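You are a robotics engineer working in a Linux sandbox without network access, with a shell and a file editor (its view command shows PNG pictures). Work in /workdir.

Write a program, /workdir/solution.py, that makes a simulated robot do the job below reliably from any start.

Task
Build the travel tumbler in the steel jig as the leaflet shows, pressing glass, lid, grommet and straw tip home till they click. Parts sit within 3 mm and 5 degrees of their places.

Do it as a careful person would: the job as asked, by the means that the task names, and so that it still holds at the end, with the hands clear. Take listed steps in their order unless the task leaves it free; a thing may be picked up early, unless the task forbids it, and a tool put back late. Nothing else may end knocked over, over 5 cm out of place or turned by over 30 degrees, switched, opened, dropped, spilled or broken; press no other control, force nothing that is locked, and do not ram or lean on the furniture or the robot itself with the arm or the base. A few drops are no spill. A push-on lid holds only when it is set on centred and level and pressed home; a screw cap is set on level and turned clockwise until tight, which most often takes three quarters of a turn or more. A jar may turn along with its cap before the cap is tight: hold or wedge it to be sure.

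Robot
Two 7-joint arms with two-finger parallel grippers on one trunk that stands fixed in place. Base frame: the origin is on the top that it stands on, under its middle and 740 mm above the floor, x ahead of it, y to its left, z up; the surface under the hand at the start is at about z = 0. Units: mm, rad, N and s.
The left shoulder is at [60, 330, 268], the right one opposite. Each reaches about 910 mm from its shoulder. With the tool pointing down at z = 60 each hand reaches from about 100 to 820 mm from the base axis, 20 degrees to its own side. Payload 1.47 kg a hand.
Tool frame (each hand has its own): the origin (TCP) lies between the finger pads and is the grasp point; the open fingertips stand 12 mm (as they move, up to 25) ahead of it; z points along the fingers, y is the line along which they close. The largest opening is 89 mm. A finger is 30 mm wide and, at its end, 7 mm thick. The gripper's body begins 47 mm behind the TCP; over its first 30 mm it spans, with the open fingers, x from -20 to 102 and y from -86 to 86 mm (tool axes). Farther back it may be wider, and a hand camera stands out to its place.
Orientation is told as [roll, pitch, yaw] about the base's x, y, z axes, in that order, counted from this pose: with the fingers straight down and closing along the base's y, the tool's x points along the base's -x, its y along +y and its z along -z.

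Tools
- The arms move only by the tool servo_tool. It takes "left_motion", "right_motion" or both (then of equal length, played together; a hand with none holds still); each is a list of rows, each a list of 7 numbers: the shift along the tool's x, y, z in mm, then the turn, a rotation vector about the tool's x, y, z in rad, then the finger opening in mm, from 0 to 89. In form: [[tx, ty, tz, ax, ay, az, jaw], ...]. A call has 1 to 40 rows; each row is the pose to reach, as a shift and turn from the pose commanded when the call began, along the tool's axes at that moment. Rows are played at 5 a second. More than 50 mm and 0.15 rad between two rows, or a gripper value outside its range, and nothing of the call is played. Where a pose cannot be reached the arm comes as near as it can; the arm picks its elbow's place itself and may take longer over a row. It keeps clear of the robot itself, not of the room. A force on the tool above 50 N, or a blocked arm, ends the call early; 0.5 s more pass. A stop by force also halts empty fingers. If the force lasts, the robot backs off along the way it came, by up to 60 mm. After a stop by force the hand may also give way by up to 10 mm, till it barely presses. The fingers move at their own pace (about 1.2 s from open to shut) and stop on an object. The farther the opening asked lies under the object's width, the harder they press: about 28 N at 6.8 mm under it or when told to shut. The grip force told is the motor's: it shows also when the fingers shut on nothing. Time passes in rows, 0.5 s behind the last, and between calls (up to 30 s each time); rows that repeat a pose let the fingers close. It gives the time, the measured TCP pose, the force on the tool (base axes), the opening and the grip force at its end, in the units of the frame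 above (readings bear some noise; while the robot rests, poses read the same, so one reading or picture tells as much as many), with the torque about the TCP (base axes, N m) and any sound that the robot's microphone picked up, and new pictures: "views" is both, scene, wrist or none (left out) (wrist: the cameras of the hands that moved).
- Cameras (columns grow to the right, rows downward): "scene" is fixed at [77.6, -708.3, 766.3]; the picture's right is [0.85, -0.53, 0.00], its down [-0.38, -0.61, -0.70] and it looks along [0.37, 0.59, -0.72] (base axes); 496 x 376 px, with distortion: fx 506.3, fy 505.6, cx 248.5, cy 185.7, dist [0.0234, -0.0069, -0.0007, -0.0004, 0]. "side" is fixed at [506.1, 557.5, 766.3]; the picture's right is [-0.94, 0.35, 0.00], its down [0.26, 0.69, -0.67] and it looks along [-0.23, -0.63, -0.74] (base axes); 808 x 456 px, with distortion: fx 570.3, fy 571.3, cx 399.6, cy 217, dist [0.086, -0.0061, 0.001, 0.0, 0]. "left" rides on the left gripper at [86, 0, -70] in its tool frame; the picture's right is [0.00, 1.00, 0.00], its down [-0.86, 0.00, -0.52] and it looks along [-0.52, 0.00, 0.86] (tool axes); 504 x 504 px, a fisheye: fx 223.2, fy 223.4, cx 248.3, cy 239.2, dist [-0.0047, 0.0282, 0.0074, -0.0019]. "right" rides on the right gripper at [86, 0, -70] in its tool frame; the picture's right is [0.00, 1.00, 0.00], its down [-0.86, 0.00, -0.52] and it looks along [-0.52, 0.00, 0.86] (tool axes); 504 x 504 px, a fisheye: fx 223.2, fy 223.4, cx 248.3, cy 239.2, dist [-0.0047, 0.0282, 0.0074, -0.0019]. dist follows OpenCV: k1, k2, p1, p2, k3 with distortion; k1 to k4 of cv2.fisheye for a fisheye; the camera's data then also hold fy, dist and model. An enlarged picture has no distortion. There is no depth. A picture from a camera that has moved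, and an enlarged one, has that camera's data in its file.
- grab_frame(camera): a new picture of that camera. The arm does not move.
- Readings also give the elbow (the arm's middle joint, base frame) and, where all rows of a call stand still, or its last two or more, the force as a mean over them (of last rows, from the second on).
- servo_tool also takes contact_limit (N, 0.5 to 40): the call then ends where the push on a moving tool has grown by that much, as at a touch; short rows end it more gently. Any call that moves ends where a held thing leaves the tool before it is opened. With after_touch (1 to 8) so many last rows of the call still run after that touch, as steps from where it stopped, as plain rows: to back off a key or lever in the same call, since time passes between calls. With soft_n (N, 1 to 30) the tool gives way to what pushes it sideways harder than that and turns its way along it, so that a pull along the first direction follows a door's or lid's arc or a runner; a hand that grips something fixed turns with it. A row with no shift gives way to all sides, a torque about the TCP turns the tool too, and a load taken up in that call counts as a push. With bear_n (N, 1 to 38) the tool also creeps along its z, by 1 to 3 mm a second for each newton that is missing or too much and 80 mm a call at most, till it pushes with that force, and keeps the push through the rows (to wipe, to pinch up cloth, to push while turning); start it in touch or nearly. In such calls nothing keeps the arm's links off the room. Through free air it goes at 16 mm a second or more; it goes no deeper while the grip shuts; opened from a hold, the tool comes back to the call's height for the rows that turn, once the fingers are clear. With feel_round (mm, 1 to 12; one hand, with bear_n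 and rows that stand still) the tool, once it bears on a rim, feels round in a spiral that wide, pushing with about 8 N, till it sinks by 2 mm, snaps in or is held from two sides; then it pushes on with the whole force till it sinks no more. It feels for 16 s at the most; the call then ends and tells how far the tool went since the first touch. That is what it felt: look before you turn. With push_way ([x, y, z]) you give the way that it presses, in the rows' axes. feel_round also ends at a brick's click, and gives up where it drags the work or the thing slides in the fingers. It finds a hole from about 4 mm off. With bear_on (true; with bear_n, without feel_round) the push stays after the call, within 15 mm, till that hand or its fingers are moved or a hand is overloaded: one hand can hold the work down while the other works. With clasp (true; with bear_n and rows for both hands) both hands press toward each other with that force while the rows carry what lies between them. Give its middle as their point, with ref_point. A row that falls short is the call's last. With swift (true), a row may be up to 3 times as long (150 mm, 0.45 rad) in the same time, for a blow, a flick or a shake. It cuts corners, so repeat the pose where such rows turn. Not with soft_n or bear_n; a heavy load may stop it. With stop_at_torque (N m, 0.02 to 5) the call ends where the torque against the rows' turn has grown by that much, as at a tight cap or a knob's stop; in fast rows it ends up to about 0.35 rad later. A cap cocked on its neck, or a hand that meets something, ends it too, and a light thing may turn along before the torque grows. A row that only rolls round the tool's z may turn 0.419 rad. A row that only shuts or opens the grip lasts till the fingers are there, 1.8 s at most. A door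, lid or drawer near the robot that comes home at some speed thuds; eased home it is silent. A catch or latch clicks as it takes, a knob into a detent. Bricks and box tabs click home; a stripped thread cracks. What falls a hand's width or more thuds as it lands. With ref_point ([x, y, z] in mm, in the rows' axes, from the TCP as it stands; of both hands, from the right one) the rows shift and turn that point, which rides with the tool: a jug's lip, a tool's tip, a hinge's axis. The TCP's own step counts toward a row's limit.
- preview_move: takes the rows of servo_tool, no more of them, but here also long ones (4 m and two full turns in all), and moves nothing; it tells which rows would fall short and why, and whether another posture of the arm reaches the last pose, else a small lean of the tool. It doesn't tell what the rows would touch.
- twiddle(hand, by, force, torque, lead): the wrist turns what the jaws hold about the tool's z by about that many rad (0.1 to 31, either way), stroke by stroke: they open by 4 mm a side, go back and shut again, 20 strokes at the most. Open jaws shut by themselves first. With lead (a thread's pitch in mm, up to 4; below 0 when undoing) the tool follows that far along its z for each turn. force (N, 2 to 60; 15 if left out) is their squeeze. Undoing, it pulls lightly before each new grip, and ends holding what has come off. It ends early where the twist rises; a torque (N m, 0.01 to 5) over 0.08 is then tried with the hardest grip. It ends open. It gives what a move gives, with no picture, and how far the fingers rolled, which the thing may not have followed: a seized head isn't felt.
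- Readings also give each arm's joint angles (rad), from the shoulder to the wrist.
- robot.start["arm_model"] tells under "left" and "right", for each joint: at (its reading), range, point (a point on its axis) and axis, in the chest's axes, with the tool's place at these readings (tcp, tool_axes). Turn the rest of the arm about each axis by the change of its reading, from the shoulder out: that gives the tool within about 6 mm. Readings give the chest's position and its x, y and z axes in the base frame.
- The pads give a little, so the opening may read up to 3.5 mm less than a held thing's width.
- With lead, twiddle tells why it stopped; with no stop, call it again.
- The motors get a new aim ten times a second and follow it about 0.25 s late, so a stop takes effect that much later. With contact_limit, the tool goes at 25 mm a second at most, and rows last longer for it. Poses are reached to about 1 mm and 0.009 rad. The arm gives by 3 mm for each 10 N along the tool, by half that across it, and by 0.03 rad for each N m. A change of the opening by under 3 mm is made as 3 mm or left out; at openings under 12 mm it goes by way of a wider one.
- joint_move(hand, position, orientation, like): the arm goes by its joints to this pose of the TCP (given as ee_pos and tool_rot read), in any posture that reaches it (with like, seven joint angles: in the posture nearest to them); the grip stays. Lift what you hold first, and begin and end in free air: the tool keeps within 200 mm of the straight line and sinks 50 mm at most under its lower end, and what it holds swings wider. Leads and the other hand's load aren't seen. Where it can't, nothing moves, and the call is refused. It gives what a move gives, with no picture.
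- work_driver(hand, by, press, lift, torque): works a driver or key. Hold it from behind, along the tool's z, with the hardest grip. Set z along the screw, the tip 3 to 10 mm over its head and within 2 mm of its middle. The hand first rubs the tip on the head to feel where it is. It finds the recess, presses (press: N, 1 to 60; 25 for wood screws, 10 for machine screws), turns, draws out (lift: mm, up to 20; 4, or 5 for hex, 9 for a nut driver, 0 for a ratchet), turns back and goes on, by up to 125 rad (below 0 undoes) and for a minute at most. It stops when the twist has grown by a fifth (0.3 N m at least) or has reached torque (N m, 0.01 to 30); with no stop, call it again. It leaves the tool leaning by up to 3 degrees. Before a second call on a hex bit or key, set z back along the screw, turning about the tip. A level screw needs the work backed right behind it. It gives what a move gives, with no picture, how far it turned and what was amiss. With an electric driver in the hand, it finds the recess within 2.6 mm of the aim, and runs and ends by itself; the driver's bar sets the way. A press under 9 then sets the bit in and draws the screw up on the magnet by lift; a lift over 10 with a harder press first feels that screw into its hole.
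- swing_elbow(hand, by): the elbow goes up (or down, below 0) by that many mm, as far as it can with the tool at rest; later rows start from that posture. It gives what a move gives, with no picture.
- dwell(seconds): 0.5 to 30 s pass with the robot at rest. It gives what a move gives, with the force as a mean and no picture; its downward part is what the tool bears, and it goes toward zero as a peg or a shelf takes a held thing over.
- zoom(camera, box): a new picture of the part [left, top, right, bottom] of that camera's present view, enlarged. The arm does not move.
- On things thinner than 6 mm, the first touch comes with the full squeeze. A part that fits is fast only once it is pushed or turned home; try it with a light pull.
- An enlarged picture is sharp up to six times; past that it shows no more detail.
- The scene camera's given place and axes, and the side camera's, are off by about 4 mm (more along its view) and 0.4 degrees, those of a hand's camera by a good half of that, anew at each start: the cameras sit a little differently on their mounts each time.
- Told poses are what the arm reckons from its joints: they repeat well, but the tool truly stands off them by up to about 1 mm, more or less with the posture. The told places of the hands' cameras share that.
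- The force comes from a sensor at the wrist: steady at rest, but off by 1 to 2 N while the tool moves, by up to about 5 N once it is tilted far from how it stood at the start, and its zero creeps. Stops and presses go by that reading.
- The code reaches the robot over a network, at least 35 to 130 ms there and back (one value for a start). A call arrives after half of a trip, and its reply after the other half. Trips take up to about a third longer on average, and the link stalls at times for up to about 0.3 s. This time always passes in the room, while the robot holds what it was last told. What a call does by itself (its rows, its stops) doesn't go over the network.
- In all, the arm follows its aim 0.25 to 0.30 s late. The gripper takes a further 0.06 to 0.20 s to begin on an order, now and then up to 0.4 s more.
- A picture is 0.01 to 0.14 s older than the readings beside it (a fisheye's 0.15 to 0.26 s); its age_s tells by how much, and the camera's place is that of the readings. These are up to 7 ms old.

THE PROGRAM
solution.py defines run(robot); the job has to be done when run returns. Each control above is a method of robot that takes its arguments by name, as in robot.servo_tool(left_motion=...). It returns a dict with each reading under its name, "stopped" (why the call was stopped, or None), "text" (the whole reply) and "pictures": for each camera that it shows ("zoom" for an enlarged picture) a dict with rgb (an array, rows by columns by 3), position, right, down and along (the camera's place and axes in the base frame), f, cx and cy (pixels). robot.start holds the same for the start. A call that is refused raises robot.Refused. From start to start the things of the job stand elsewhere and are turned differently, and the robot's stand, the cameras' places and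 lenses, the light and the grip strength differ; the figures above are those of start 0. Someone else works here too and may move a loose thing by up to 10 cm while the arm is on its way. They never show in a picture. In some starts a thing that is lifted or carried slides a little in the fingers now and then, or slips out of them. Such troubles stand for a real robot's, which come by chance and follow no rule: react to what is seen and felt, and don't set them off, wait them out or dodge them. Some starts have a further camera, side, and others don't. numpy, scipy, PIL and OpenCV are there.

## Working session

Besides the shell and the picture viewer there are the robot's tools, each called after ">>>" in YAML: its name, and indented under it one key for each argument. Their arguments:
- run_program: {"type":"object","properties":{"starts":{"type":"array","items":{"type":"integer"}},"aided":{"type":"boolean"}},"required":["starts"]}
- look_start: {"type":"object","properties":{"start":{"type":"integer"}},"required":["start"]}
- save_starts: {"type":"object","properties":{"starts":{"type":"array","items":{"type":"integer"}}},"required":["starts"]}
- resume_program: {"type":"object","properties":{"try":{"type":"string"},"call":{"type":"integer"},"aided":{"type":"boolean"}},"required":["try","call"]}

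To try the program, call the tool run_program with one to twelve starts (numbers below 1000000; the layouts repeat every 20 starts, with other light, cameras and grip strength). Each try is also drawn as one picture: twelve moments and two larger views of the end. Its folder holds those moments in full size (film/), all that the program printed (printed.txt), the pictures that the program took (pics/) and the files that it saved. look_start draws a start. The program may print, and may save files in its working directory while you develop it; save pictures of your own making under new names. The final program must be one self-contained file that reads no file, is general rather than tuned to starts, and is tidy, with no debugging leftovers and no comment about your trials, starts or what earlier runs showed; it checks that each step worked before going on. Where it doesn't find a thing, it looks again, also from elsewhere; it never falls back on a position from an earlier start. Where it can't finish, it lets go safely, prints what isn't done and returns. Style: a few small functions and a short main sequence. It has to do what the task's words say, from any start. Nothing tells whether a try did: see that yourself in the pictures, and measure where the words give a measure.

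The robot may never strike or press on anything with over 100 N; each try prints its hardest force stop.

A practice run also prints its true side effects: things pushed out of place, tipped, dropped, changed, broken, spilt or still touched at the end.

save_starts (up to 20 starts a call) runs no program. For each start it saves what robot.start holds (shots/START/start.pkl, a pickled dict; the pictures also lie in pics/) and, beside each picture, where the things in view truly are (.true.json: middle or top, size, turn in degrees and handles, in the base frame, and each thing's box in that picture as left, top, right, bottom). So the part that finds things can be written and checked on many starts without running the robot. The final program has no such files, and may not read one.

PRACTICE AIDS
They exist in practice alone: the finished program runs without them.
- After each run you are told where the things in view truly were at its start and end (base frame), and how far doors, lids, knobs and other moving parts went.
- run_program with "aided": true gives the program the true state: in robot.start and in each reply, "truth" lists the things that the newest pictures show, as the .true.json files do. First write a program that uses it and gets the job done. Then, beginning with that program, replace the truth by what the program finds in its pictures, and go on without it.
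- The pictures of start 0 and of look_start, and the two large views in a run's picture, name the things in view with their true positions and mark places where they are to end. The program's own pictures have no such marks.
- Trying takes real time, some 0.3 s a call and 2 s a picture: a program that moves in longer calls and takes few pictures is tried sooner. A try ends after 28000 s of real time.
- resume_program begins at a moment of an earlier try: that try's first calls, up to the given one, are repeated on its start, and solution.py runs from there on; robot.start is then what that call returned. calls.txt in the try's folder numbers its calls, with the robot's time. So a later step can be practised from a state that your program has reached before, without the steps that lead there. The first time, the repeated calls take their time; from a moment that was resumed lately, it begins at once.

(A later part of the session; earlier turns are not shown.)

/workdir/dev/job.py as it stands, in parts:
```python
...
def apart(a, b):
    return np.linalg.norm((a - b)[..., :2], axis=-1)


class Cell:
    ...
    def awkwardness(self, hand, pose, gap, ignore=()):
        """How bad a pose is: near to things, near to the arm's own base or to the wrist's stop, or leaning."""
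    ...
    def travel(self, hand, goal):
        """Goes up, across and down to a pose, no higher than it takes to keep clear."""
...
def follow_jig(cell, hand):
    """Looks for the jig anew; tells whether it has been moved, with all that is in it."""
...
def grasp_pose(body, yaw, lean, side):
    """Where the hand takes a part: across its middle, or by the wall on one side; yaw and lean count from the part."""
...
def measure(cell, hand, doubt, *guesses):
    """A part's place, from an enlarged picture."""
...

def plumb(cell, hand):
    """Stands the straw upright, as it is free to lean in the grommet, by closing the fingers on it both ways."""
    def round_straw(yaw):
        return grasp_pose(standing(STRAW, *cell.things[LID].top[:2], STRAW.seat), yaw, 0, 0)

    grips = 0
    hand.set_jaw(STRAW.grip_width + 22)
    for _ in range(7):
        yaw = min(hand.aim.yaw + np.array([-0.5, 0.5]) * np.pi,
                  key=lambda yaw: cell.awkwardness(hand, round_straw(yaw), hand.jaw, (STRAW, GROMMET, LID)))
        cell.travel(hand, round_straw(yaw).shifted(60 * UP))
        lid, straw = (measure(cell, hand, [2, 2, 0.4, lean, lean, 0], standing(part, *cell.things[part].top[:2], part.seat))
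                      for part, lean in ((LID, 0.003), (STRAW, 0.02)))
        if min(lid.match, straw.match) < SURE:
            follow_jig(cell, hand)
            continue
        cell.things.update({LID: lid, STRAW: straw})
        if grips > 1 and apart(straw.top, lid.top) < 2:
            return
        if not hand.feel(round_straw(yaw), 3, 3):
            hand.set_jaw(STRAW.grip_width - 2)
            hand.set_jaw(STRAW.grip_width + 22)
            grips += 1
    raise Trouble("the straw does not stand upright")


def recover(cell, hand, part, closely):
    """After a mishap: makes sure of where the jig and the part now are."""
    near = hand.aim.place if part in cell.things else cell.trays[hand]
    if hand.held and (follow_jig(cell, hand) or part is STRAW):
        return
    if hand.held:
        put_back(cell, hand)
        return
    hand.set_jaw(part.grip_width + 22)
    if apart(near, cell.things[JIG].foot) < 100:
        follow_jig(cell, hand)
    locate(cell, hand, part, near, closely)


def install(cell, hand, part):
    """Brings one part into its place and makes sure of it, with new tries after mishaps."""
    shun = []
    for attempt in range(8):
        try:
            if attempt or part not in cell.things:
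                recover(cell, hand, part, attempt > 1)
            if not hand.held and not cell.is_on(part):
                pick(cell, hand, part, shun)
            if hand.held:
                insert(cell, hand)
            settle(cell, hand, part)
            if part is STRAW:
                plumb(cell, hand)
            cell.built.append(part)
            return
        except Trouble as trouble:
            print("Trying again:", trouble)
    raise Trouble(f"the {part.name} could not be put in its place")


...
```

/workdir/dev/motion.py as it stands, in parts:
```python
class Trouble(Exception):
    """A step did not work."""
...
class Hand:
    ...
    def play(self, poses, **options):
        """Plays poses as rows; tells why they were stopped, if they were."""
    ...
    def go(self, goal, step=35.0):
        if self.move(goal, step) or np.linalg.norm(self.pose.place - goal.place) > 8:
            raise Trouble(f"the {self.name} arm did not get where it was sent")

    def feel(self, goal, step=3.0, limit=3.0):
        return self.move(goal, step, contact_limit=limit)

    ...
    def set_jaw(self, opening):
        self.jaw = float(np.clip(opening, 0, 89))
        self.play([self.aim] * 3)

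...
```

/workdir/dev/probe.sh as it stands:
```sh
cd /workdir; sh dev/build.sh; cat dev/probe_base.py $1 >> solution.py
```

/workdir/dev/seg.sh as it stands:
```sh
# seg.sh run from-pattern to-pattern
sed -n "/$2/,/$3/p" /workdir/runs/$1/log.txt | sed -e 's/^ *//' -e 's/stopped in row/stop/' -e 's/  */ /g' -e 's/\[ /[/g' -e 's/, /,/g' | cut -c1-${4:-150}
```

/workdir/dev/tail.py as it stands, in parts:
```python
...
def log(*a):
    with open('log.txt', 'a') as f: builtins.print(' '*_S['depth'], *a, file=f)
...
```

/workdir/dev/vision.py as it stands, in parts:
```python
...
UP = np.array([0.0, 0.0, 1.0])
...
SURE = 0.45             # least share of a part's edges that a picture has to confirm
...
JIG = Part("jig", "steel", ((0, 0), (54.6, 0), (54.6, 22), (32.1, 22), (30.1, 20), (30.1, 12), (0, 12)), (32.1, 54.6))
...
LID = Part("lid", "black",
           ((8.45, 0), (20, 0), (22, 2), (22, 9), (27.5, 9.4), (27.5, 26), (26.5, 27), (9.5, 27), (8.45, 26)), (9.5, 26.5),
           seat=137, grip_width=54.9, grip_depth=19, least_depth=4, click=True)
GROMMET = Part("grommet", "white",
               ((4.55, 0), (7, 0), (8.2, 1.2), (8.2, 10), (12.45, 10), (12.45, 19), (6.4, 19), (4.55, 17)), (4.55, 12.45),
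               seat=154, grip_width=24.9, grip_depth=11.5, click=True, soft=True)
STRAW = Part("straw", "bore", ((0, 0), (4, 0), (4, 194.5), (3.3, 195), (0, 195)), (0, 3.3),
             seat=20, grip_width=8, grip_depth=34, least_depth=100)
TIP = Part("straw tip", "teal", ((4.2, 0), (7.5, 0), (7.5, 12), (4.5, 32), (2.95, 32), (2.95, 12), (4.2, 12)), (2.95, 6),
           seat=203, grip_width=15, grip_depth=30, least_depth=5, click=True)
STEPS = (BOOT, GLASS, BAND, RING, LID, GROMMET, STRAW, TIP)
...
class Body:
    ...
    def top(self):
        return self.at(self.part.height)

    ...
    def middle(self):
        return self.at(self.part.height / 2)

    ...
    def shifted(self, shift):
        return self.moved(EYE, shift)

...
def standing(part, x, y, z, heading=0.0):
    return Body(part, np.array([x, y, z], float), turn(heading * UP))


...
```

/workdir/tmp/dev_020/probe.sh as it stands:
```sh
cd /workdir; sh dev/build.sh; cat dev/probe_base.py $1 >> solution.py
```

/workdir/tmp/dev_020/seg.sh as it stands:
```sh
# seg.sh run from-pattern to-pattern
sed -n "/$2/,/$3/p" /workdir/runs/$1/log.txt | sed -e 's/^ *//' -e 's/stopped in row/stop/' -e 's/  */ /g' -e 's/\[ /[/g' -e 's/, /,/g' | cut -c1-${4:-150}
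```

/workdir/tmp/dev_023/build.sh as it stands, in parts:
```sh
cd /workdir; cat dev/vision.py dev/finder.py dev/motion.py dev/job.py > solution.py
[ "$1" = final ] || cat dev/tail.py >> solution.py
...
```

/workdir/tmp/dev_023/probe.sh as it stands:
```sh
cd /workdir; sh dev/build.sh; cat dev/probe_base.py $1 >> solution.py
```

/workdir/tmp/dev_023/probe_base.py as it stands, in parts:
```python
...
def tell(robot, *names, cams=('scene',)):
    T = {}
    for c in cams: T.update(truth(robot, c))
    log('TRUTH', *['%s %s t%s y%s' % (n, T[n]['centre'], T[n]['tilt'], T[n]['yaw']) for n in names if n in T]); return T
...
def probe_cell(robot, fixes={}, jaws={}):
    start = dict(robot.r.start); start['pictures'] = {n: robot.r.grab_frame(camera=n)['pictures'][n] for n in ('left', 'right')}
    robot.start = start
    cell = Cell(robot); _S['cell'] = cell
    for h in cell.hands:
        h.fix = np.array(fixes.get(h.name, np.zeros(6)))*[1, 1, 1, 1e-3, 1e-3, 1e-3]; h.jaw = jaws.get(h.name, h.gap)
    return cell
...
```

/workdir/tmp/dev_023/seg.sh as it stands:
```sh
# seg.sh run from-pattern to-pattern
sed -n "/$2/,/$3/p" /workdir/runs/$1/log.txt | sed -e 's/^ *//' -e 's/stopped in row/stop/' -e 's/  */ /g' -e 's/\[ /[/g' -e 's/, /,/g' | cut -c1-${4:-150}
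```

>>> run_program:
  starts: [120,121,122,123,124,125,126,127,128,129,130,131]
  aided: true

```text
start 120: the program ran to its end; ended at 553 s after 290 calls; force stops 0; side effects: none; picture: runs/032_start120/film.png
truly, at the start (base frame, mm): steel jig middle [343.0, -47.0, 11.0], turned 84.0 degrees; silicone boot middle [262.0, 152.0, 19.0], turned 71.0 degrees; cork band middle [366.0, 116.0, 26.0], turned 71.0 degrees; carry ring middle [292.0, 239.0, 11.0], turned 131.0 degrees; long steel straw middle [385.0, -354.0, 103.0], turned 88.0 degrees; slim tumbler glass middle [396.0, 205.0, 70.0], turned 71.0 degrees; tumbler lid middle [388.0, -262.0, 19.0], turned 88.0 degrees; straw grommet middle [278.0, -259.0, 15.0], turned 88.0 degrees; straw tip middle [276.0, -351.0, 21.0], turned 88.0 degrees; tea towel middle [490.0, -599.0, 23.0], its own corners [[623.0, -512.0, 22.0], [606.0, -596.0, 1.0], [393.0, -636.0, 1.0], [514.0, -572.0, 45.0]], 24% lying open; tumbler leaflet middle [590.0, -89.0, 133.0], turned -90.0 degrees; red lid tray middle [332.0, -308.0, 15.0], turned -92.0 degrees; red body tray middle [329.0, 178.0, 7.0], turned -109.0 degrees
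truly, at the end (base frame, mm): steel jig middle [343.0, -47.0, 11.0], turned 84.0 degrees; silicone boot middle [344.0, -47.0, 26.0], turned 73.0 degrees; cork band middle [344.0, -46.0, 95.0], turned 76.0 degrees; carry ring middle [344.0, -58.0, 122.0], turned -92.0 degrees; long steel straw middle [343.0, -46.0, 118.0], turned 89.0 degrees; slim tumbler glass middle [344.0, -47.0, 81.0], turned 72.0 degrees; tumbler lid middle [344.0, -47.0, 151.0], turned 88.0 degrees; straw grommet middle [344.0, -47.0, 164.0], turned 90.0 degrees; straw tip middle [343.0, -47.0, 219.0], turned 90.0 degrees; tea towel middle [490.0, -599.0, 23.0], its own corners [[623.0, -512.0, 22.0], [606.0, -596.0, 1.0], [393.0, -636.0, 1.0], [514.0, -572.0, 45.0]], 24% lying open; red lid tray middle [333.0, -308.0, 15.0], turned -92.0 degrees; red body tray middle [329.0, 178.0, 7.0], turned -109.0 degrees
The tumbler is built.

start 121: the program ran to its end; ended at 578 s after 304 calls; force stops 0; side effects: none; picture: runs/032_start121/film.png
truly, at the start (base frame, mm): steel jig middle [200.0, 73.0, 11.0], turned 96.0 degrees; silicone boot middle [232.0, 242.0, 19.0], turned 91.0 degrees; cork band middle [342.0, 244.0, 26.0], turned 91.0 degrees; carry ring middle [230.0, 335.0, 11.0], turned 151.0 degrees; long steel straw middle [349.0, -251.0, 103.0], turned 91.0 degrees; slim tumbler glass middle [340.0, 338.0, 70.0], turned 91.0 degrees; tumbler lid middle [348.0, -159.0, 19.0], turned 91.0 degrees; straw grommet middle [238.0, -160.0, 15.0], turned 91.0 degrees; straw tip middle [239.0, -252.0, 21.0], turned 91.0 degrees; tumbler leaflet middle [563.0, 52.0, 133.0], turned -91.0 degrees; red body tray middle [286.0, 290.0, 7.0], turned -89.0 degrees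; red lid tray middle [294.0, -207.0, 15.0], turned -89.0 degrees; tea towel middle [440.0, -499.0, 23.0], its own corners [[573.0, -412.0, 22.0], [556.0, -496.0, 1.0], [343.0, -536.0, 1.0], [464.0, -472.0, 45.0]], 24% lying open
truly, at the end (base frame, mm): steel jig middle [200.0, 73.0, 11.0], turned 96.0 degrees; silicone boot middle [201.0, 74.0, 26.0], turned 113.0 degrees; cork band middle [201.0, 73.0, 95.0], turned 92.0 degrees; carry ring middle [201.0, 62.0, 122.0], turned -91.0 degrees; long steel straw middle [201.0, 73.0, 118.0], turned 93.0 degrees; slim tumbler glass middle [201.0, 74.0, 81.0], turned 92.0 degrees; tumbler lid middle [201.0, 74.0, 151.0], turned 91.0 degrees; straw grommet middle [201.0, 74.0, 164.0], turned 90.0 degrees; straw tip middle [201.0, 73.0, 219.0], turned 91.0 degrees; tea towel middle [440.0, -499.0, 23.0], its own corners [[573.0, -412.0, 22.0], [556.0, -496.0, 1.0], [343.0, -536.0, 1.0], [464.0, -472.0, 45.0]], 24% lying open; red body tray middle [286.0, 290.0, 7.0], turned -89.0 degrees; red lid tray middle [294.0, -207.0, 15.0], turned -89.0 degrees
The tumbler is built.

start 122: the program ran to its end; ended at 610 s after 350 calls; force stops 0; side effects: none; picture: runs/032_start122/film.png
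truly, at the start (base frame, mm): steel jig middle [278.0, 48.0, 11.0], turned -41.0 degrees; silicone boot middle [286.0, 234.0, 19.0], turned 100.0 degrees; cork band middle [394.0, 252.0, 26.0], turned 100.0 degrees; carry ring middle [270.0, 325.0, 11.0], turned 160.0 degrees; long steel straw middle [391.0, -249.0, 103.0], turned 88.0 degrees; slim tumbler glass middle [379.0, 345.0, 70.0], turned 100.0 degrees; tumbler lid middle [393.0, -157.0, 19.0], turned 88.0 degrees; straw grommet middle [283.0, -154.0, 15.0], turned 88.0 degrees; straw tip middle [281.0, -246.0, 21.0], turned 88.0 degrees; red lid tray middle [337.0, -202.0, 15.0], turned -92.0 degrees; tumbler leaflet middle [591.0, 15.0, 133.0], turned -85.0 degrees; red body tray middle [332.0, 289.0, 7.0], turned -80.0 degrees; tea towel middle [490.0, -499.0, 23.0], its own corners [[623.0, -412.0, 22.0], [606.0, -496.0, 1.0], [393.0, -536.0, 1.0], [514.0, -472.0, 45.0]], 24% lying open
truly, at the end (base frame, mm): steel jig middle [278.0, 48.0, 11.0], turned -41.0 degrees; silicone boot middle [279.0, 49.0, 26.0], turned 93.0 degrees; cork band middle [279.0, 49.0, 95.0], turned 101.0 degrees; carry ring middle [279.0, 37.0, 122.0], turned -88.0 degrees; long steel straw middle [279.0, 48.0, 118.0], turned 88.0 degrees; slim tumbler glass middle [279.0, 49.0, 81.0], turned 100.0 degrees; tumbler lid middle [279.0, 49.0, 151.0], turned 88.0 degrees; straw grommet middle [279.0, 49.0, 164.0], turned 90.0 degrees; straw tip middle [279.0, 48.0, 219.0], turned 88.0 degrees; tea towel middle [490.0, -499.0, 23.0], its own corners [[623.0, -412.0, 22.0], [606.0, -496.0, 1.0], [393.0, -536.0, 1.0], [514.0, -472.0, 45.0]], 24% lying open; red body tray middle [332.0, 289.0, 7.0], turned -80.0 degrees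; red lid tray middle [337.0, -202.0, 15.0], turned -92.0 degrees
The tumbler is built.

start 123: the program ran to its end; ended at 570 s after 301 calls; force stops 0; side effects: none; picture: runs/032_start123/film.png
truly, at the start (base frame, mm): steel jig middle [226.0, 146.0, 11.0], turned 136.0 degrees; silicone boot middle [232.0, 347.0, 19.0], turned 93.0 degrees; cork band middle [342.0, 352.0, 26.0], turned 93.0 degrees; carry ring middle [228.0, 439.0, 11.0], turned 153.0 degrees; long steel straw middle [357.0, -187.0, 103.0], turned 91.0 degrees; slim tumbler glass middle [337.0, 446.0, 70.0], turned 93.0 degrees; tumbler lid middle [356.0, -95.0, 19.0], turned 91.0 degrees; straw grommet middle [246.0, -96.0, 15.0], turned 91.0 degrees; straw tip middle [247.0, -188.0, 21.0], turned 91.0 degrees; tumbler leaflet middle [548.0, 171.0, 133.0], turned -95.0 degrees; red lid tray middle [302.0, -142.0, 15.0], turned -89.0 degrees; red body tray middle [285.0, 396.0, 7.0], turned -87.0 degrees
truly, at the end (base frame, mm): steel jig middle [226.0, 146.0, 11.0], turned 136.0 degrees; silicone boot middle [227.0, 147.0, 26.0], turned 65.0 degrees; cork band middle [227.0, 147.0, 95.0], turned 46.0 degrees; carry ring middle [226.0, 136.0, 122.0], turned -91.0 degrees; long steel straw middle [226.0, 146.0, 118.0], turned 89.0 degrees; slim tumbler glass middle [227.0, 147.0, 81.0], turned 95.0 degrees; tumbler lid middle [227.0, 147.0, 151.0], turned 91.0 degrees; straw grommet middle [227.0, 147.0, 164.0], turned 90.0 degrees; straw tip middle [227.0, 147.0, 219.0], turned 90.0 degrees; tea towel middle [440.0, -399.0, 23.0], its own corners [[573.0, -312.0, 22.0], [556.0, -396.0, 1.0], [343.0, -436.0, 1.0], [463.0, -372.0, 45.0]], 24% lying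 open; red body tray middle [285.0, 396.0, 7.0], turned -87.0 degrees; tumbler leaflet middle [548.0, 171.0, 133.0], turned -95.0 degrees
Trying again: the cork band is not where it was
The tumbler is built.

start 124: the program ran to its end; ended at 548 s after 293 calls; force stops 0; side effects: none; picture: runs/032_start124/film.png
truly, at the start (base frame, mm): steel jig middle [286.0, -123.0, 11.0], turned -170.0 degrees; silicone boot middle [288.0, 133.0, 19.0], turned 84.0 degrees; cork band middle [397.0, 122.0, 26.0], turned 84.0 degrees; carry ring middle [297.0, 225.0, 11.0], turned 144.0 degrees; long steel straw middle [406.0, -378.0, 103.0], turned 91.0 degrees; slim tumbler glass middle [407.0, 215.0, 70.0], turned 84.0 degrees; tumbler lid middle [405.0, -286.0, 19.0], turned 91.0 degrees; straw grommet middle [295.0, -288.0, 15.0], turned 91.0 degrees; straw tip middle [296.0, -380.0, 21.0], turned 91.0 degrees; tumbler leaflet middle [605.0, -32.0, 133.0], turned -88.0 degrees; tea towel middle [490.0, -599.0, 23.0], its own corners [[623.0, -512.0, 22.0], [606.0, -596.0, 1.0], [393.0, -636.0, 1.0], [513.0, -572.0, 45.0]], 24% lying open; red body tray middle [347.0, 174.0, 7.0], turned -96.0 degrees; red lid tray middle [351.0, -334.0, 15.0], turned -89.0 degrees
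truly, at the end (base frame, mm): steel jig middle [286.0, -123.0, 11.0], turned -170.0 degrees; silicone boot middle [286.0, -123.0, 26.0], turned 83.0 degrees; cork band middle [286.0, -123.0, 95.0], turned 84.0 degrees; carry ring middle [287.0, -134.0, 122.0], turned -90.0 degrees; long steel straw middle [286.0, -123.0, 118.0], turned 90.0 degrees; slim tumbler glass middle [286.0, -123.0, 81.0], turned 84.0 degrees; tumbler lid middle [286.0, -123.0, 151.0], turned 91.0 degrees; straw grommet middle [286.0, -123.0, 164.0], turned 126.0 degrees; straw tip middle [286.0, -123.0, 219.0], turned 91.0 degrees; red lid tray middle [351.0, -334.0, 15.0], turned -89.0 degrees; tea towel middle [490.0, -599.0, 23.0], its own corners [[623.0, -512.0, 22.0], [606.0, -596.0, 1.0], [393.0, -636.0, 1.0], [513.0, -572.0, 45.0]], 24% lying open; red body tray middle [347.0, 174.0, 7.0], turned -96.0 degrees
The tumbler is built.

start 125: the program ran to its end; ended at 666 s after 389 calls; force stops 0; side effects: none; picture: runs/032_start125/film.png
truly, at the start (base frame, mm): steel jig middle [362.0, 47.0, 11.0], turned -152.0 degrees; silicone boot middle [290.0, 215.0, 19.0], turned 85.0 degrees; cork band middle [400.0, 206.0, 26.0], turned 85.0 degrees; carry ring middle [298.0, 307.0, 11.0], turned 145.0 degrees; long steel straw middle [391.0, -257.0, 103.0], turned 87.0 degrees; slim tumbler glass middle [407.0, 300.0, 70.0], turned 85.0 degrees; tumbler lid middle [395.0, -165.0, 19.0], turned 87.0 degrees; straw grommet middle [285.0, -160.0, 15.0], turned 87.0 degrees; straw tip middle [281.0, -252.0, 21.0], turned 87.0 degrees; tumbler leaflet middle [592.0, 63.0, 133.0], turned -90.0 degrees; red lid tray middle [338.0, -210.0, 15.0], turned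 -93.0 degrees; red body tray middle [349.0, 257.0, 7.0], turned -95.0 degrees
truly, at the end (base frame, mm): steel jig middle [362.0, 47.0, 11.0], turned -152.0 degrees; silicone boot middle [362.0, 48.0, 26.0], turned 88.0 degrees; cork band middle [362.0, 48.0, 95.0], turned 56.0 degrees; carry ring middle [362.0, 37.0, 122.0], turned -88.0 degrees; long steel straw middle [361.0, 48.0, 118.0], turned 86.0 degrees; slim tumbler glass middle [362.0, 48.0, 81.0], turned 83.0 degrees; tumbler lid middle [362.0, 48.0, 151.0], turned 87.0 degrees; straw grommet middle [362.0, 48.0, 164.0], turned 90.0 degrees; straw tip middle [361.0, 48.0, 219.0], turned 88.0 degrees; tea towel middle [490.0, -499.0, 23.0], its own corners [[623.0, -412.0, 22.0], [606.0, -496.0, 1.0], [393.0, -536.0, 1.0], [514.0, -472.0, 45.0]], 24% lying open; red body tray middle [349.0, 257.0, 7.0], turned -95.0 degrees; red lid tray middle [338.0, -210.0, 15.0], turned -92.0 degrees
Trying again: the cork band is not where it was
The tumbler is built.

start 126: the program ran to its end; ended at 569 s after 296 calls; force stops 0; side effects: none; picture: runs/032_start126/film.png
truly, at the start (base frame, mm): steel jig middle [293.0, 4.0, 11.0], turned -14.0 degrees; silicone boot middle [278.0, 231.0, 19.0], turned 91.0 degrees; cork band middle [388.0, 233.0, 26.0], turned 91.0 degrees; carry ring middle [277.0, 324.0, 11.0], turned 151.0 degrees; long steel straw middle [398.0, -266.0, 103.0], turned 94.0 degrees; slim tumbler glass middle [387.0, 327.0, 70.0], turned 91.0 degrees; tumbler lid middle [392.0, -174.0, 19.0], turned 94.0 degrees; straw grommet middle [282.0, -181.0, 15.0], turned 94.0 degrees; straw tip middle [288.0, -273.0, 21.0], turned 94.0 degrees; red lid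 tray middle [340.0, -224.0, 15.0], turned -86.0 degrees; tumbler leaflet middle [587.0, -4.0, 133.0], turned -92.0 degrees; tea towel middle [490.0, -499.0, 23.0], its own corners [[623.0, -412.0, 22.0], [606.0, -496.0, 1.0], [393.0, -536.0, 1.0], [514.0, -472.0, 45.0]], 24% lying open; red body tray middle [332.0, 279.0, 7.0], turned -89.0 degrees
truly, at the end (base frame, mm): steel jig middle [293.0, 4.0, 11.0], turned -14.0 degrees; silicone boot middle [294.0, 4.0, 26.0], turned 91.0 degrees; cork band middle [294.0, 5.0, 95.0], turned 91.0 degrees; carry ring middle [293.0, -6.0, 122.0], turned -89.0 degrees; long steel straw middle [293.0, 3.0, 118.0], turned 96.0 degrees; slim tumbler glass middle [294.0, 4.0, 81.0], turned 91.0 degrees; tumbler lid middle [294.0, 4.0, 151.0], turned 94.0 degrees; straw grommet middle [294.0, 4.0, 164.0], turned 104.0 degrees; straw tip middle [293.0, 6.0, 220.0], turned 94.0 degrees; tea towel middle [490.0, -499.0, 23.0], its own corners [[623.0, -412.0, 22.0], [606.0, -496.0, 1.0], [393.0, -536.0, 1.0], [514.0, -472.0, 45.0]], 24% lying open; red body tray middle [332.0, 279.0, 7.0], turned -89.0 degrees; red lid tray middle [340.0, -224.0, 15.0], turned -86.0 degrees
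The tumbler is built.

start 127: the program ran to its end; ended at 569 s after 303 calls; force stops 0; side effects: none; picture: runs/032_start127/film.png
truly, at the start (base frame, mm): steel jig middle [243.0, 47.0, 11.0], turned -21.0 degrees; silicone boot middle [232.0, 219.0, 19.0], turned 84.0 degrees; cork band middle [341.0, 207.0, 26.0], turned 84.0 degrees; carry ring middle [242.0, 311.0, 11.0], turned 144.0 degrees; long steel straw middle [347.0, -241.0, 103.0], turned 90.0 degrees; slim tumbler glass middle [351.0, 300.0, 70.0], turned 84.0 degrees; tumbler lid middle [348.0, -149.0, 19.0], turned 90.0 degrees; straw grommet middle [238.0, -148.0, 15.0], turned 90.0 degrees; straw tip middle [237.0, -240.0, 21.0], turned 90.0 degrees; tumbler leaflet middle [550.0, 54.0, 133.0], turned -89.0 degrees; red lid tray middle [293.0, -195.0, 15.0], turned -90.0 degrees; tea towel middle [440.0, -499.0, 23.0], its own corners [[573.0, -412.0, 22.0], [556.0, -496.0, 1.0], [343.0, -536.0, 1.0], [464.0, -472.0, 45.0]], 24% lying open; red body tray middle [291.0, 259.0, 7.0], turned -96.0 degrees
truly, at the end (base frame, mm): steel jig middle [243.0, 47.0, 11.0], turned -21.0 degrees; silicone boot middle [244.0, 48.0, 26.0], turned 74.0 degrees; cork band middle [244.0, 47.0, 95.0], turned 84.0 degrees; carry ring middle [244.0, 36.0, 122.0], turned -90.0 degrees; long steel straw middle [244.0, 46.0, 118.0], turned 87.0 degrees; slim tumbler glass middle [244.0, 48.0, 81.0], turned 84.0 degrees; tumbler lid middle [244.0, 48.0, 151.0], turned 90.0 degrees; straw grommet middle [244.0, 48.0, 164.0], turned 87.0 degrees; straw tip middle [244.0, 48.0, 219.0], turned 90.0 degrees; tea towel middle [440.0, -499.0, 23.0], its own corners [[573.0,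 -412.0, 22.0], [556.0, -496.0, 1.0], [343.0, -536.0, 1.0], [464.0, -472.0, 45.0]], 24% lying open; red body tray middle [291.0, 259.0, 7.0], turned -96.0 degrees; red lid tray middle [293.0, -195.0, 15.0], turned -90.0 degrees
Trying again: the grommet is not where it was
The tumbler is built.

start 128: the program ran to its end; ended at 565 s after 299 calls; force stops 0; side effects: none; picture: runs/032_start128/film.png
truly, at the start (base frame, mm): steel jig middle [310.0, -114.0, 11.0], turned -161.0 degrees; silicone boot middle [272.0, 130.0, 19.0], turned 80.0 degrees; cork band middle [381.0, 111.0, 26.0], turned 80.0 degrees; carry ring middle [288.0, 221.0, 11.0], turned 140.0 degrees; long steel straw middle [404.0, -357.0, 103.0], turned 99.0 degrees; slim tumbler glass middle [397.0, 204.0, 70.0], turned 80.0 degrees; tumbler lid middle [390.0, -266.0, 19.0], turned 99.0 degrees; straw grommet middle [281.0, -283.0, 15.0], turned 99.0 degrees; straw tip middle [296.0, -374.0, 21.0], turned 99.0 degrees; tumbler leaflet middle [611.0, -76.0, 133.0], turned -89.0 degrees; red lid tray middle [343.0, -321.0, 15.0], turned -81.0 degrees; red body tray middle [335.0, 167.0, 7.0], turned -100.0 degrees; tea towel middle [490.0, -599.0, 23.0], its own corners [[623.0, -512.0, 22.0], [606.0, -596.0, 1.0], [393.0, -636.0, 1.0], [513.0, -572.0, 45.0]], 24% lying open
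truly, at the end (base frame, mm): steel jig middle [310.0, -114.0, 11.0], turned -161.0 degrees; silicone boot middle [310.0, -114.0, 26.0], turned 82.0 degrees; cork band middle [310.0, -114.0, 95.0], turned 80.0 degrees; carry ring middle [309.0, -125.0, 122.0], turned -91.0 degrees; long steel straw middle [309.0, -114.0, 118.0], turned 100.0 degrees; slim tumbler glass middle [310.0, -114.0, 81.0], turned 80.0 degrees; tumbler lid middle [310.0, -114.0, 151.0], turned 100.0 degrees; straw grommet middle [310.0, -114.0, 164.0], turned 90.0 degrees; straw tip middle [309.0, -114.0, 220.0], turned 95.0 degrees; tea towel middle [490.0, -599.0, 23.0], its own corners [[623.0, -512.0, 22.0], [606.0, -596.0, 1.0], [393.0, -636.0, 1.0], [513.0, -572.0, 45.0]], 24% lying open; red lid tray middle [342.0, -321.0, 15.0], turned -81.0 degrees
The tumbler is built.

start 129: the program ran to its end; ended at 577 s after 310 calls; force stops 0; side effects: none; picture: runs/032_start129/film.png
truly, at the start (base frame, mm): steel jig middle [295.0, -93.0, 11.0], turned 87.0 degrees; silicone boot middle [247.0, 142.0, 19.0], turned 89.0 degrees; cork band middle [357.0, 139.0, 26.0], turned 89.0 degrees; carry ring middle [250.0, 235.0, 11.0], turned 149.0 degrees; long steel straw middle [357.0, -375.0, 103.0], turned 96.0 degrees; slim tumbler glass middle [360.0, 233.0, 70.0], turned 89.0 degrees; tumbler lid middle [348.0, -284.0, 19.0], turned 96.0 degrees; straw grommet middle [238.0, -295.0, 15.0], turned 96.0 degrees; straw tip middle [247.0, -386.0, 21.0], turned 96.0 degrees; tumbler leaflet middle [545.0, -111.0, 133.0], turned -88.0 degrees; tea towel middle [440.0, -599.0, 23.0], its own corners [[573.0, -512.0, 22.0], [556.0, -596.0, 1.0], [343.0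, -636.0, 1.0], [464.0, -572.0, 45.0]], 24% lying open; red body tray middle [304.0, 187.0, 7.0], turned -91.0 degrees; red lid tray middle [298.0, -336.0, 15.0], turned -84.0 degrees
truly, at the end (base frame, mm): steel jig middle [295.0, -93.0, 11.0], turned 87.0 degrees; silicone boot middle [296.0, -93.0, 26.0], turned 92.0 degrees; cork band middle [296.0, -93.0, 95.0], turned 89.0 degrees; carry ring middle [296.0, -104.0, 122.0], turned -90.0 degrees; long steel straw middle [295.0, -92.0, 118.0], turned 98.0 degrees; slim tumbler glass middle [296.0, -93.0, 81.0], turned 89.0 degrees; tumbler lid middle [296.0, -93.0, 151.0], turned 95.0 degrees; straw grommet middle [296.0, -93.0, 164.0], turned 167.0 degrees; straw tip middle [295.0, -92.0, 219.0], turned 81.0 degrees; tea towel middle [440.0, -599.0, 23.0], its own corners [[573.0, -512.0, 22.0], [556.0, -596.0, 1.0], [343.0, -636.0, 1.0], [464.0, -572.0, 45.0]], 24% lying open; red lid tray middle [298.0, -336.0, 15.0], turned -84.0 degrees; red body tray middle [304.0, 187.0, 7.0], turned -91.0 degrees
The tumbler is built.

start 130: the program ran to its end; ended at 592 s after 310 calls; force stops 0; side effects: none; picture: runs/032_start130/film.png
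truly, at the start (base frame, mm): steel jig middle [287.0, 7.0, 11.0], turned 91.0 degrees; silicone boot middle [289.0, 215.0, 19.0], turned 94.0 degrees; cork band middle [399.0, 222.0, 26.0], turned 94.0 degrees; carry ring middle [284.0, 308.0, 11.0], turned 154.0 degrees; long steel straw middle [406.0, -267.0, 103.0], turned 90.0 degrees; slim tumbler glass middle [393.0, 316.0, 70.0], turned 94.0 degrees; tumbler lid middle [405.0, -175.0, 19.0], turned 90.0 degrees; straw grommet middle [295.0, -175.0, 15.0], turned 90.0 degrees; straw tip middle [296.0, -267.0, 21.0], turned 90.0 degrees; tumbler leaflet middle [600.0, 106.0, 133.0], turned -95.0 degrees; red lid tray middle [350.0, -222.0, 15.0], turned -90.0 degrees; red body tray middle [341.0, 265.0, 7.0], turned -86.0 degrees; tea towel middle [490.0, -499.0, 23.0], its own corners [[623.0, -412.0, 22.0], [606.0, -496.0, 1.0], [393.0, -536.0, 1.0], [514.0, -472.0, 45.0]], 24% lying open
truly, at the end (base frame, mm): steel jig middle [287.0, 7.0, 11.0], turned 91.0 degrees; silicone boot middle [288.0, 8.0, 26.0], turned 95.0 degrees; cork band middle [288.0, 8.0, 95.0], turned 95.0 degrees; carry ring middle [288.0, -3.0, 122.0], turned -88.0 degrees; long steel straw middle [287.0, 7.0, 118.0], turned 88.0 degrees; slim tumbler glass middle [288.0, 8.0, 81.0], turned 95.0 degrees; tumbler lid middle [288.0, 8.0, 151.0], turned 91.0 degrees; straw grommet middle [288.0, 8.0, 164.0], turned 91.0 degrees; straw tip middle [288.0, 7.0, 219.0], turned 90.0 degrees; tea towel middle [490.0, -499.0, 23.0], its own corners [[623.0, -412.0, 22.0], [606.0, -496.0, 1.0], [393.0, -536.0, 1.0], [514.0, -472.0, 45.0]], 24% lying open; red body tray middle [341.0, 265.0, 7.0], turned -86.0 degrees; red lid tray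 middle [350.0, -222.0, 15.0], turned -90.0 degrees
The tumbler is built.

start 131: the program ran to its end; ended at 692 s after 407 calls; force stops 0; side effects: none; picture: runs/032_start131/film.png
truly, at the start (base frame, mm): steel jig middle [355.0, 82.0, 11.0], turned 170.0 degrees; silicone boot middle [237.0, 264.0, 19.0], turned 87.0 degrees; cork band middle [347.0, 258.0, 26.0], turned 87.0 degrees; carry ring middle [242.0, 356.0, 11.0], turned 147.0 degrees; long steel straw middle [351.0, -200.0, 103.0], turned 96.0 degrees; slim tumbler glass middle [352.0, 352.0, 70.0], turned 87.0 degrees; tumbler lid middle [340.0, -108.0, 19.0], turned 96.0 degrees; straw grommet middle [231.0, -121.0, 15.0], turned 96.0 degrees; straw tip middle [241.0, -212.0, 21.0], turned 96.0 degrees; red lid tray middle [291.0, -161.0, 15.0], turned -84.0 degrees; tumbler leaflet middle [547.0, 70.0, 133.0], turned -87.0 degrees; tea towel middle [440.0, -449.0, 23.0], its own corners [[573.0, -362.0, 22.0], [556.0, -446.0, 1.0], [343.0, -486.0, 1.0], [463.0, -422.0, 45.0]], 24% lying open; red body tray middle [295.0, 308.0, 7.0], turned -93.0 degrees
truly, at the end (base frame, mm): steel jig middle [355.0, 82.0, 11.0], turned 170.0 degrees; silicone boot middle [356.0, 83.0, 26.0], turned 76.0 degrees; cork band middle [356.0, 83.0, 95.0], turned 83.0 degrees; carry ring middle [356.0, 71.0, 122.0], turned -88.0 degrees; long steel straw middle [356.0, 82.0, 118.0], turned 98.0 degrees; slim tumbler glass middle [356.0, 83.0, 81.0], turned 87.0 degrees; tumbler lid middle [356.0, 83.0, 151.0], turned 21.0 degrees; straw grommet middle [356.0, 83.0, 164.0], turned 90.0 degrees; straw tip middle [356.0, 82.0, 219.0], turned 96.0 degrees; tea towel middle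 [440.0, -449.0, 23.0], its own corners [[573.0, -362.0, 22.0], [556.0, -446.0, 1.0], [343.0, -486.0, 1.0], [463.0, -422.0, 45.0]], 24% lying open; red body tray middle [295.0, 308.0, 7.0], turned -93.0 degrees
Trying again: the lid is not where it was
The tumbler is built.
```

```bash
cd /workdir && sh dev/seg.sh 032_start126 '> plumb' 'park' 150 | grep -v 'likeliest' | sed -e 's/stops so far.*//' | head -70
```

```text
> plumb right call 238
. r 3 t460 [293.0,3.2,265.6] [-0.1 0.6 -89.9] F [0.6,-0.1,-0.4] gap 29.7 0.2 e565 
. r 14 t464 [294.5,3.6,266.1] [0.5 0. 0.2] F [0.9,-0.1,-0.3] gap 29.7 0.0 e565 
fit lid m0.81 mid [294.5 3.9 150.3] moved [0.4 0.6 -0.2] tilt [-0.1 0. ] ERR [1.5 -0.1 -0.7] T 0 94.0 #241 0.2s
fit straw m0.92 mid [292.4 4. 117.6] moved [-1.4 0.1 0.1] tilt [1. 0.1] ERR [-0.6 -0. -0.4] T 0 95.0 #242 0.1s
. r 21 t469 [294.2,4.3,206.4] [0.5 0. 0.1] F [0.4,0.2,0.1] gap 29.7 0.1 e566 
. r 3 t471 [294.2,4.3,206.4] [0.5 0. 0.1] F [0.5,-0.2,0.0] gap 8.1 21.0 e566 
. r 3 t473 [294.2,4.3,206.3] [0.5 0. 0.1] F [0.6,-0.1,0.0] gap 29.7 0.1 e566 
. r 4 t474 [294.0,4.2,266.3] [0.5 0. 0.1] F [0.7,0.0,-0.4] gap 29.7 0.0 e565 
. r 14 t478 [295.0,3.9,266.2] [0. 0.4 -89.9] F [0.3,0.0,-0.4] gap 29.7 0.0 e565 
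fit lid m0.87 mid [294.1 4. 150.7] moved [-0.4 0.1 0.2] tilt [-0. 0.1] ERR [1.1 0. -0.3] T 0 94.0 #248 0.2s
fit straw m0.95 mid [294. 5.8 117.6] moved [-0.1 1.6 0.1] tilt [-0. -0.8] ERR [1. 0.8 -0.4] T 0 95.0 #249 0.1s
. r 22 t484 [294.1,4.2,206.4] [0. 0.4 -89.8] F [0.2,-0.2,-0.5] gap 29.7 0.1 e565 
. r 3 t486 [294.1,4.1,206.2] [0. 0.4 -89.8] F [0.5,0.0,-0.2] gap 8.1 20.9 e565 
. r 3 t487 [294.0,4.1,206.2] [0. 0.4 -89.8] F [0.6,0.2,-0.4] gap 29.7 0.2 e565 
. r 4 t489 [294.0,4.3,266.3] [0. 0.4 -89.8] F [0.6,0.3,-0.2] gap 29.7 0.0 e565 
. r 14 t492 [294.0,4.4,266.1] [0.2 0.2 0.2] F [0.6,0.2,-0.2] gap 29.7 0.0 e564 
fit lid m0.80 mid [294.7 4.2 150.5] moved [0.6 0.1 -0. ] tilt [-0.1 0. ] ERR [1.7 0.2 -0.5] T 0 94.0 #255 0.1s
fit straw m0.88 mid [292.8 4.8 117.7] moved [-1.2 0.4 0.2] tilt [1.1 -0.1] ERR [-0.2 -0.2 -0.3] T 0 95.0 #256 0.1s
> install right straw tip call 256
> pick right straw tip () call 256
. r 3 t494 [294.0,4.4,266.0] [0.2 0.2 0.1] F [0.6,0.0,0.1] gap 36.7 0.1 e564 
> choose_grasp right straw tip@[289. -267. 21.] t0 m0.00 () call 257
< choose_grasp (4.71,0,0)
. r 14 t498 [290.0,-267.5,264.9] [-0.3 0.2 -90. ] F [0.7,0.4,-0.2] gap 36.7 0.1 e494 
. r 38 t506 [288.5,-266.5,84.0] [-0.3 0.1 -89.9] F [0.5,-0.1,-0.1] gap 36.7 0.1 e536 
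fit straw tip m0.97 mid [289.1 -273.1 20.9] moved [0.1 -6.1 -0.1] tilt [-0. 0.1] ERR [1.1 -0.1 -0.1] T 0 94.0 #260 0.1s
fit straw tip m0.94 mid [289.1 -274.7 18.6] moved [0.1 -7.7 2.6] tilt [0. -0.2] ERR [1.1 -1.7 -2.4] T 0 94.0 #260 0.1s
. r 2 t508 [288.8,-272.4,83.8] [-0.3 0.2 -89.9] F [0.5,0.3,-0.4] gap 36.7 0.2 e535 
fit straw tip m0.97 mid [289. -272.8 20.7] moved [-0.2 0.3 -0.3] tilt [0. 0.1] ERR [1. 0.2 -0.3] T 0 94.0 #262 0.1s
fit straw tip m0.94 mid [289. -274.2 18.4] moved [-0.2 -1.1 2.4] tilt [0. -0.2] ERR [1. -1.2 -2.6] T 0 94.0 #262 0.1s
. r 2 t509 [288.2,-272.5,73.8] [-0.3 0.1 -89.9] F [0.6,-0.1,-0.2] gap 36.7 0.1 e540 
. r 15 t513 [289.3,-272.4,31.7] [-0.3 0.1 -89.9] F [0.4,0.1,-0.2] gap 36.7 0.1 e559 
. r 3 t515 [289.3,-272.4,31.7] [-0.3 0.1 -89.9] F [0.6,0.0,-0.1] gap 14.9 23.1 e559 
. r 7 t517 [289.0,-272.2,62.5] [-0.3 0.1 -89.9] F [0.5,0.3,-0.6] gap 14.9 23.2 e547 
> insert right call 266
> line_up right call 266
. r 10 t519 [289.6,-273.5,279.9] [-0.3 0.1 -89.8] F [0.8,0.3,-0.5] gap 14.9 23.4 e492 
. r 9 t522 [294.4,-2.0,288.1] [-0.4 0.4 -89.9] F [0.6,0.5,-0.2] gap 14.9 22.8 e564 
> sight right straw call 268
fit straw tip m0.89 mid [294.9 -2.9 276.9] moved [0.6 -0.6 -0.2] tilt [1.1 0.2] ERR [0.9 -0.9 -0.1] T 1 94.0 #269 0.1s
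fit straw tip m0.90 mid [294.9 -2.9 276.9] moved [0.6 -0.6 5.7] tilt [1.1 0.2] ERR [0.9 -0.9 -0.1] T 1 94.0 #269 0.1s
fit straw tip m0.28 mid [294.1 -6.8 269.7] moved [-0.2 -4.5 4.6] tilt [-0.7 8.6] ERR [0.1 -4.8 -7.3] T 1 94.0 #269 0.1s
fit straw tip m0.31 mid [294.8 -7.5 259.1] moved [0.6 -5.2 -0. ] tilt [0.7 4.5] ERR [0.8 -5.5 -17.9] T 1 94.0 #269 0.1s
fit straw tip m0.19 mid [294. -8.6 258. ] moved [-0.2 -6.4 4.9] tilt [-0.8 6. ] ERR [0. -6.6 -19. ] T 1 94.0 #269 0.1s
fit straw m0.80 mid [294.1 6.4 117.3] moved [1.3 1.6 -0.4] tilt [0.1 -1.1] ERR [1.1 1.4 -0.7] T 0 95.0 #269 0.1s
< sight 0.87
> lower right 0 call 269
. r 2 t524 [293.4,4.8,287.6] [0.4 1.1 -89.9] F [0.7,0.2,0.0] gap 14.9 23.2 e564 
. r 9 t526 [293.6,5.3,251.4] [0.4 1.1 -89.9] F [0.5,0.2,0.1] gap 14.9 23.0 e565 
. r 3 t527 [293.9,5.3,246.3] [0.4 1.1 -89.9] F [0.8,0.1,0.1] gap 14.9 23.3 e564 
. r 10 t529 [293.5,5.9,239.8] [0.4 1.1 -89.9] F [0.7,0.1,-0.1] gap 14.9 22.8 e564 stop 5 (right hand)
> bear_down right 7 call 273
. r 2 t530 [293.8,5.0,238.3] [0.4 1.1 -89.9] F [0.6,0.0,0.1] gap 14.9 23.0 e564 
. r 2 t531 [293.0,5.4,237.7] [0.4 1.1 -89.9] F [0.7,0.3,2.4] gap 14.9 23.5 e564 
. r 2 t532 [292.9,5.5,235.7] [0.4 1.1 -89.9] F [0.9,0.1,2.8] gap 14.9 23.1 e564 
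. r 2 t533 [293.8,5.1,235.3] [0.5 1.2 -89.9] F [0.9,-0.1,3.8] gap 14.9 22.5 e564 
. r 2 t534 [294.2,6.0,234.4] [0.5 1.2 -89.9] F [0.6,0.0,5.1] gap 14.9 23.3 e565 
. r 2 t535 [293.8,5.2,234.3] [0.5 1.2 -89.9] F [0.6,0.5,5.4] gap 14.9 23.4 e564 
. r 2 t536 [293.4,5.5,233.7] [0.6 1.3 -89.9] F [0.6,0.3,6.7] gap 14.9 23.5 e564 
< lower True
> bear_down right 19.97 call 280
. r 2 t538 [294.1,5.8,232.9] [0.6 1.3 -89.9] F [0.3,-0.3,8.6] gap 14.9 23.5 e565 
. r 2 t539 [293.9,4.8,230.0] [0.6 1.3 -89.8] F [0.6,0.5,7.1] gap 14.9 23.3 e565 heard: snap
. r 2 t540 [293.7,4.7,230.1] [0.4 1.1 -89.9] F [0.4,0.3,1.5] gap 14.9 22.6 e564 
. r 3 t542 [293.7,4.7,230.0] [0.4 1.1 -89.9] F [0.5,0.2,0.1] gap 30.8 0.2 e564 
. r 6 t544 [293.9,4.8,284.6] [0.4 1.1 -89.9] F [0.6,0.4,-0.2] gap 30.8 0.1 e564 
> settle right straw tip call 285
fit straw tip m0.94 mid [294.1 5.7 219.2] moved [-0.1 1.1 0.2] tilt [-0. 0.3] ERR [1.1 -0.3 -0.8] T 0 94.0 #286 0.1s
fit straw tip m0.94 mid [294.1 5.5 218.8] moved [-0.2 1.5 -0.1] tilt [-0. 0.1] ERR [1.1 -0.5 -1.2] T 0 94.0 #286 0.1s
```

```bash
cd /workdir && for s in 120 121 122 123 124 125 126 127 128 129 130 131; do echo "$s: $(grep -c '> lower' runs/032_start$s/log.txt) lowers, $(grep -c '< lower False' runs/032_start$s/log.txt) false, $(grep -c '> push_home' runs/032_start$s/log.txt) pushes, $(grep -c '> sight' runs/032_start$s/log.txt) sights, $(grep -c '> search' runs/032_start$s/log.txt) searches, minelbow $(grep -o ' e[0-9]* ' runs/032_start$s/log.txt | tr -d ' e' | sort -n | head -1); $(grep 'WATCH\|pop' runs/032_start$s/log.txt | sed -e 's/^ *//' | cut -c1-90 | tr '\n' ';')"; done
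```

```text
120: 8 lowers, 0 false, 1 pushes, 8 sights, 2 searches, minelbow 370; WATCH ring yaw -94.0 -> -92.0 #149;
121: 8 lowers, 0 false, 2 pushes, 9 sights, 2 searches, minelbow 445; WATCH ring yaw -96.0 -> -91.0 #166;
122: 8 lowers, 0 false, 5 pushes, 9 sights, 2 searches, minelbow 479; 
123: 8 lowers, 0 false, 1 pushes, 9 sights, 3 searches, minelbow 419; WATCH moved band [342.0, 352.0, 26.0] [331.0, 432.0, 26.0];WATCH ring yaw -86.0 -> -92.0 #163;
124: 8 lowers, 0 false, 2 pushes, 8 sights, 2 searches, minelbow 354; 
125: 8 lowers, 0 false, 2 pushes, 8 sights, 3 searches, minelbow 451; WATCH moved band [400.0, 206.0, 26.0] [362.0, 249.0, 26.0];
126: 9 lowers, 1 false, 1 pushes, 9 sights, 2 searches, minelbow 472; 
127: 8 lowers, 0 false, 2 pushes, 8 sights, 3 searches, minelbow 450; WATCH moved grommet [238.0, -148.0, 15.0] [208.0, -203.0, 15.0];
128: 8 lowers, 0 false, 2 pushes, 8 sights, 2 searches, minelbow 448; 
129: 8 lowers, 0 false, 3 pushes, 9 sights, 2 searches, minelbow 421; 
130: 8 lowers, 0 false, 2 pushes, 10 sights, 2 searches, minelbow 451; WATCH ring yaw -84.0 -> -87.0 #163;
131: 8 lowers, 0 false, 3 pushes, 8 sights, 3 searches, minelbow 456; WATCH ring yaw -86.0 -> -88.0 #176;WATCH moved lid [340.0, -108.0, 19.0] [310.0, -170.0, 19.0];WATCH moved lid [310.0, -170.0, 19.0] [302.0, -185.0, 19.0];
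```

```bash
cd /workdir && python - <<'EOF'
s = open('dev/job.py').read()
a, b = s.index('def plumb('), s.index('def recover(')
s = s[:a] + '''def plumb(cell, hand, part):
    """Stands the straw upright, as it is free to lean in the grommet, by lifting it a little over the lid's middle."""
    def centred(yaw):
        return grasp_pose(standing(part, *cell.things[LID].top[:2], part.seat), yaw, 0, 0)

    grips = 0
    hand.set_jaw(part.grip_width + 22)
    for _ in range(7):
        yaw = min(hand.aim.yaw + np.array([-0.5, 0.5]) * np.pi,
                  key=lambda yaw: cell.awkwardness(hand, centred(yaw), hand.jaw, (TIP, STRAW, GROMMET, LID)))
        cell.travel(hand, centred(yaw).shifted(60 * UP))
        lid, seen = (measure(cell, hand, [2, 2, 0.4, lean, lean, 0], standing(one, *cell.things[one].top[:2], one.seat))
                     for one, lean in ((LID, 0.003), (part, 0.02)))
        if min(lid.match, seen.match) < SURE:
            follow_jig(cell, hand)
            continue
        cell.things.update({LID: lid, part: seen})
        if (grips > 1 or part is TIP) and apart(seen.top, lid.top) < 2:
            return
        if not hand.feel(centred(yaw), 3, 3):
            hand.set_jaw(part.grip_width - 2)
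            hand.play([centred(yaw).shifted(lift * UP) for lift in (2, 3, 3, 2, 0, 0)])
            hand.set_jaw(part.grip_width + 22)
            grips += 1
    raise Trouble("the straw does not stand upright")


''' + s[b:]
s = s.replace('''            if part is STRAW:
                plumb(cell, hand)
''', '''            if part in (STRAW, TIP):
                plumb(cell, hand, part)
''')
open('dev/job.py', 'w').write(s)
EOF
grep 'fix' runs/032_start126/log.txt
cat > dev/q4.py <<'EOF'
def probe(robot):
    cell = probe_cell(robot, {'right': FIX})
    left, right = cell.hands
    names = 'tip', 'straw', 'lid', 'grommet'
    T = tell(robot, *names, cams=('scene', 'right'))
    xy = np.array(T['lid']['centre'][:2], float) + [1, 0]
    cell.things[JIG] = standing(JIG, *xy, 0)
    for part in STEPS:
        cell.things[part] = standing(part, *xy, part.seat, -np.pi/2); cell.built.append(part)
    for off in ([4, 0, 0], [-2.5, -2.5, 0], [0, 3, 0], [-3, 2, 0]):
        pose = grasp_pose(standing(TIP, *xy, TIP.seat), -np.pi/2, 0, 0)
        right.set_jaw(37); cell.travel(right, pose.shifted(50*UP)); right.go(pose, 6); right.set_jaw(12)
        right.go(pose.shifted(3*UP), 2); right.go(pose.shifted(3*UP + off), 1); right.go(pose.shifted(np.array(off)), 1); right.set_jaw(37); right.go(pose.shifted(50*UP), 8)
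        log('LEANED', off); tell(robot, *names, cams=('scene', 'right'))
        try: plumb(cell, right, TIP)
        except Trouble as t: log(t)
        log('AFTER'); tell(robot, *names, cams=('scene', 'right'))
EOF
```

```text
   fix [-0.9 -0.8 -1.  -1.   1.1  1.8] jig [292.4   3.5   0. ]
   fix [-0.4  2.   2.5 -2.8 -1.3  0.8] jig [293.9   4.2   0. ]
```

```bash
cd /workdir && echo 'FIX = [-0.4, 2, 2.5, -2.8, -1.3, 0.8]' >> dev/q4.py && sh dev/probe.sh dev/q4.py
```

```text
(no output)
```

>>> resume_program:
  try: "032_start126"
  call: 286
  aided: true

```text
start 126: the program ran to its end; ended at 731 s after 124 calls; force stops 0; side effects: none; picture: runs/033_start126/film.png
truly, at the start (base frame, mm): steel jig middle [293.0, 4.0, 11.0], turned -14.0 degrees; silicone boot middle [278.0, 231.0, 19.0], turned 91.0 degrees; cork band middle [388.0, 233.0, 26.0], turned 91.0 degrees; carry ring middle [277.0, 324.0, 11.0], turned 151.0 degrees; long steel straw middle [398.0, -266.0, 103.0], turned 94.0 degrees; slim tumbler glass middle [387.0, 327.0, 70.0], turned 91.0 degrees; tumbler lid middle [392.0, -174.0, 19.0], turned 94.0 degrees; straw grommet middle [282.0, -181.0, 15.0], turned 94.0 degrees; straw tip middle [288.0, -273.0, 21.0], turned 94.0 degrees; red lid tray middle [340.0, -224.0, 15.0], turned -86.0 degrees; tumbler leaflet middle [587.0, -4.0, 133.0], turned -92.0 degrees; tea towel middle [490.0, -499.0, 23.0], its own corners [[623.0, -412.0, 22.0], [606.0, -496.0, 1.0], [393.0, -536.0, 1.0], [514.0, -472.0, 45.0]], 24% lying open; red body tray middle [332.0, 279.0, 7.0], turned -89.0 degrees
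truly, at the end (base frame, mm): steel jig middle [293.0, 4.0, 11.0], turned -14.0 degrees; silicone boot middle [293.0, 4.0, 26.0], turned 91.0 degrees; cork band middle [294.0, 5.0, 95.0], turned 92.0 degrees; carry ring middle [294.0, -6.0, 122.0], turned -89.0 degrees; long steel straw middle [293.0, 3.0, 118.0], turned 93.0 degrees; slim tumbler glass middle [293.0, 4.0, 81.0], turned 91.0 degrees; tumbler lid middle [293.0, 4.0, 151.0], turned 94.0 degrees; straw grommet middle [293.0, 4.0, 164.0], turned 105.0 degrees; straw tip middle [293.0, 5.0, 220.0], turned 90.0 degrees; tumbler leaflet middle [587.0, -4.0, 133.0], turned -92.0 degrees; red lid tray middle [340.0, -224.0, 15.0], turned -86.0 degrees; red body tray middle [332.0, 279.0, 7.0], turned -89.0 degrees
```

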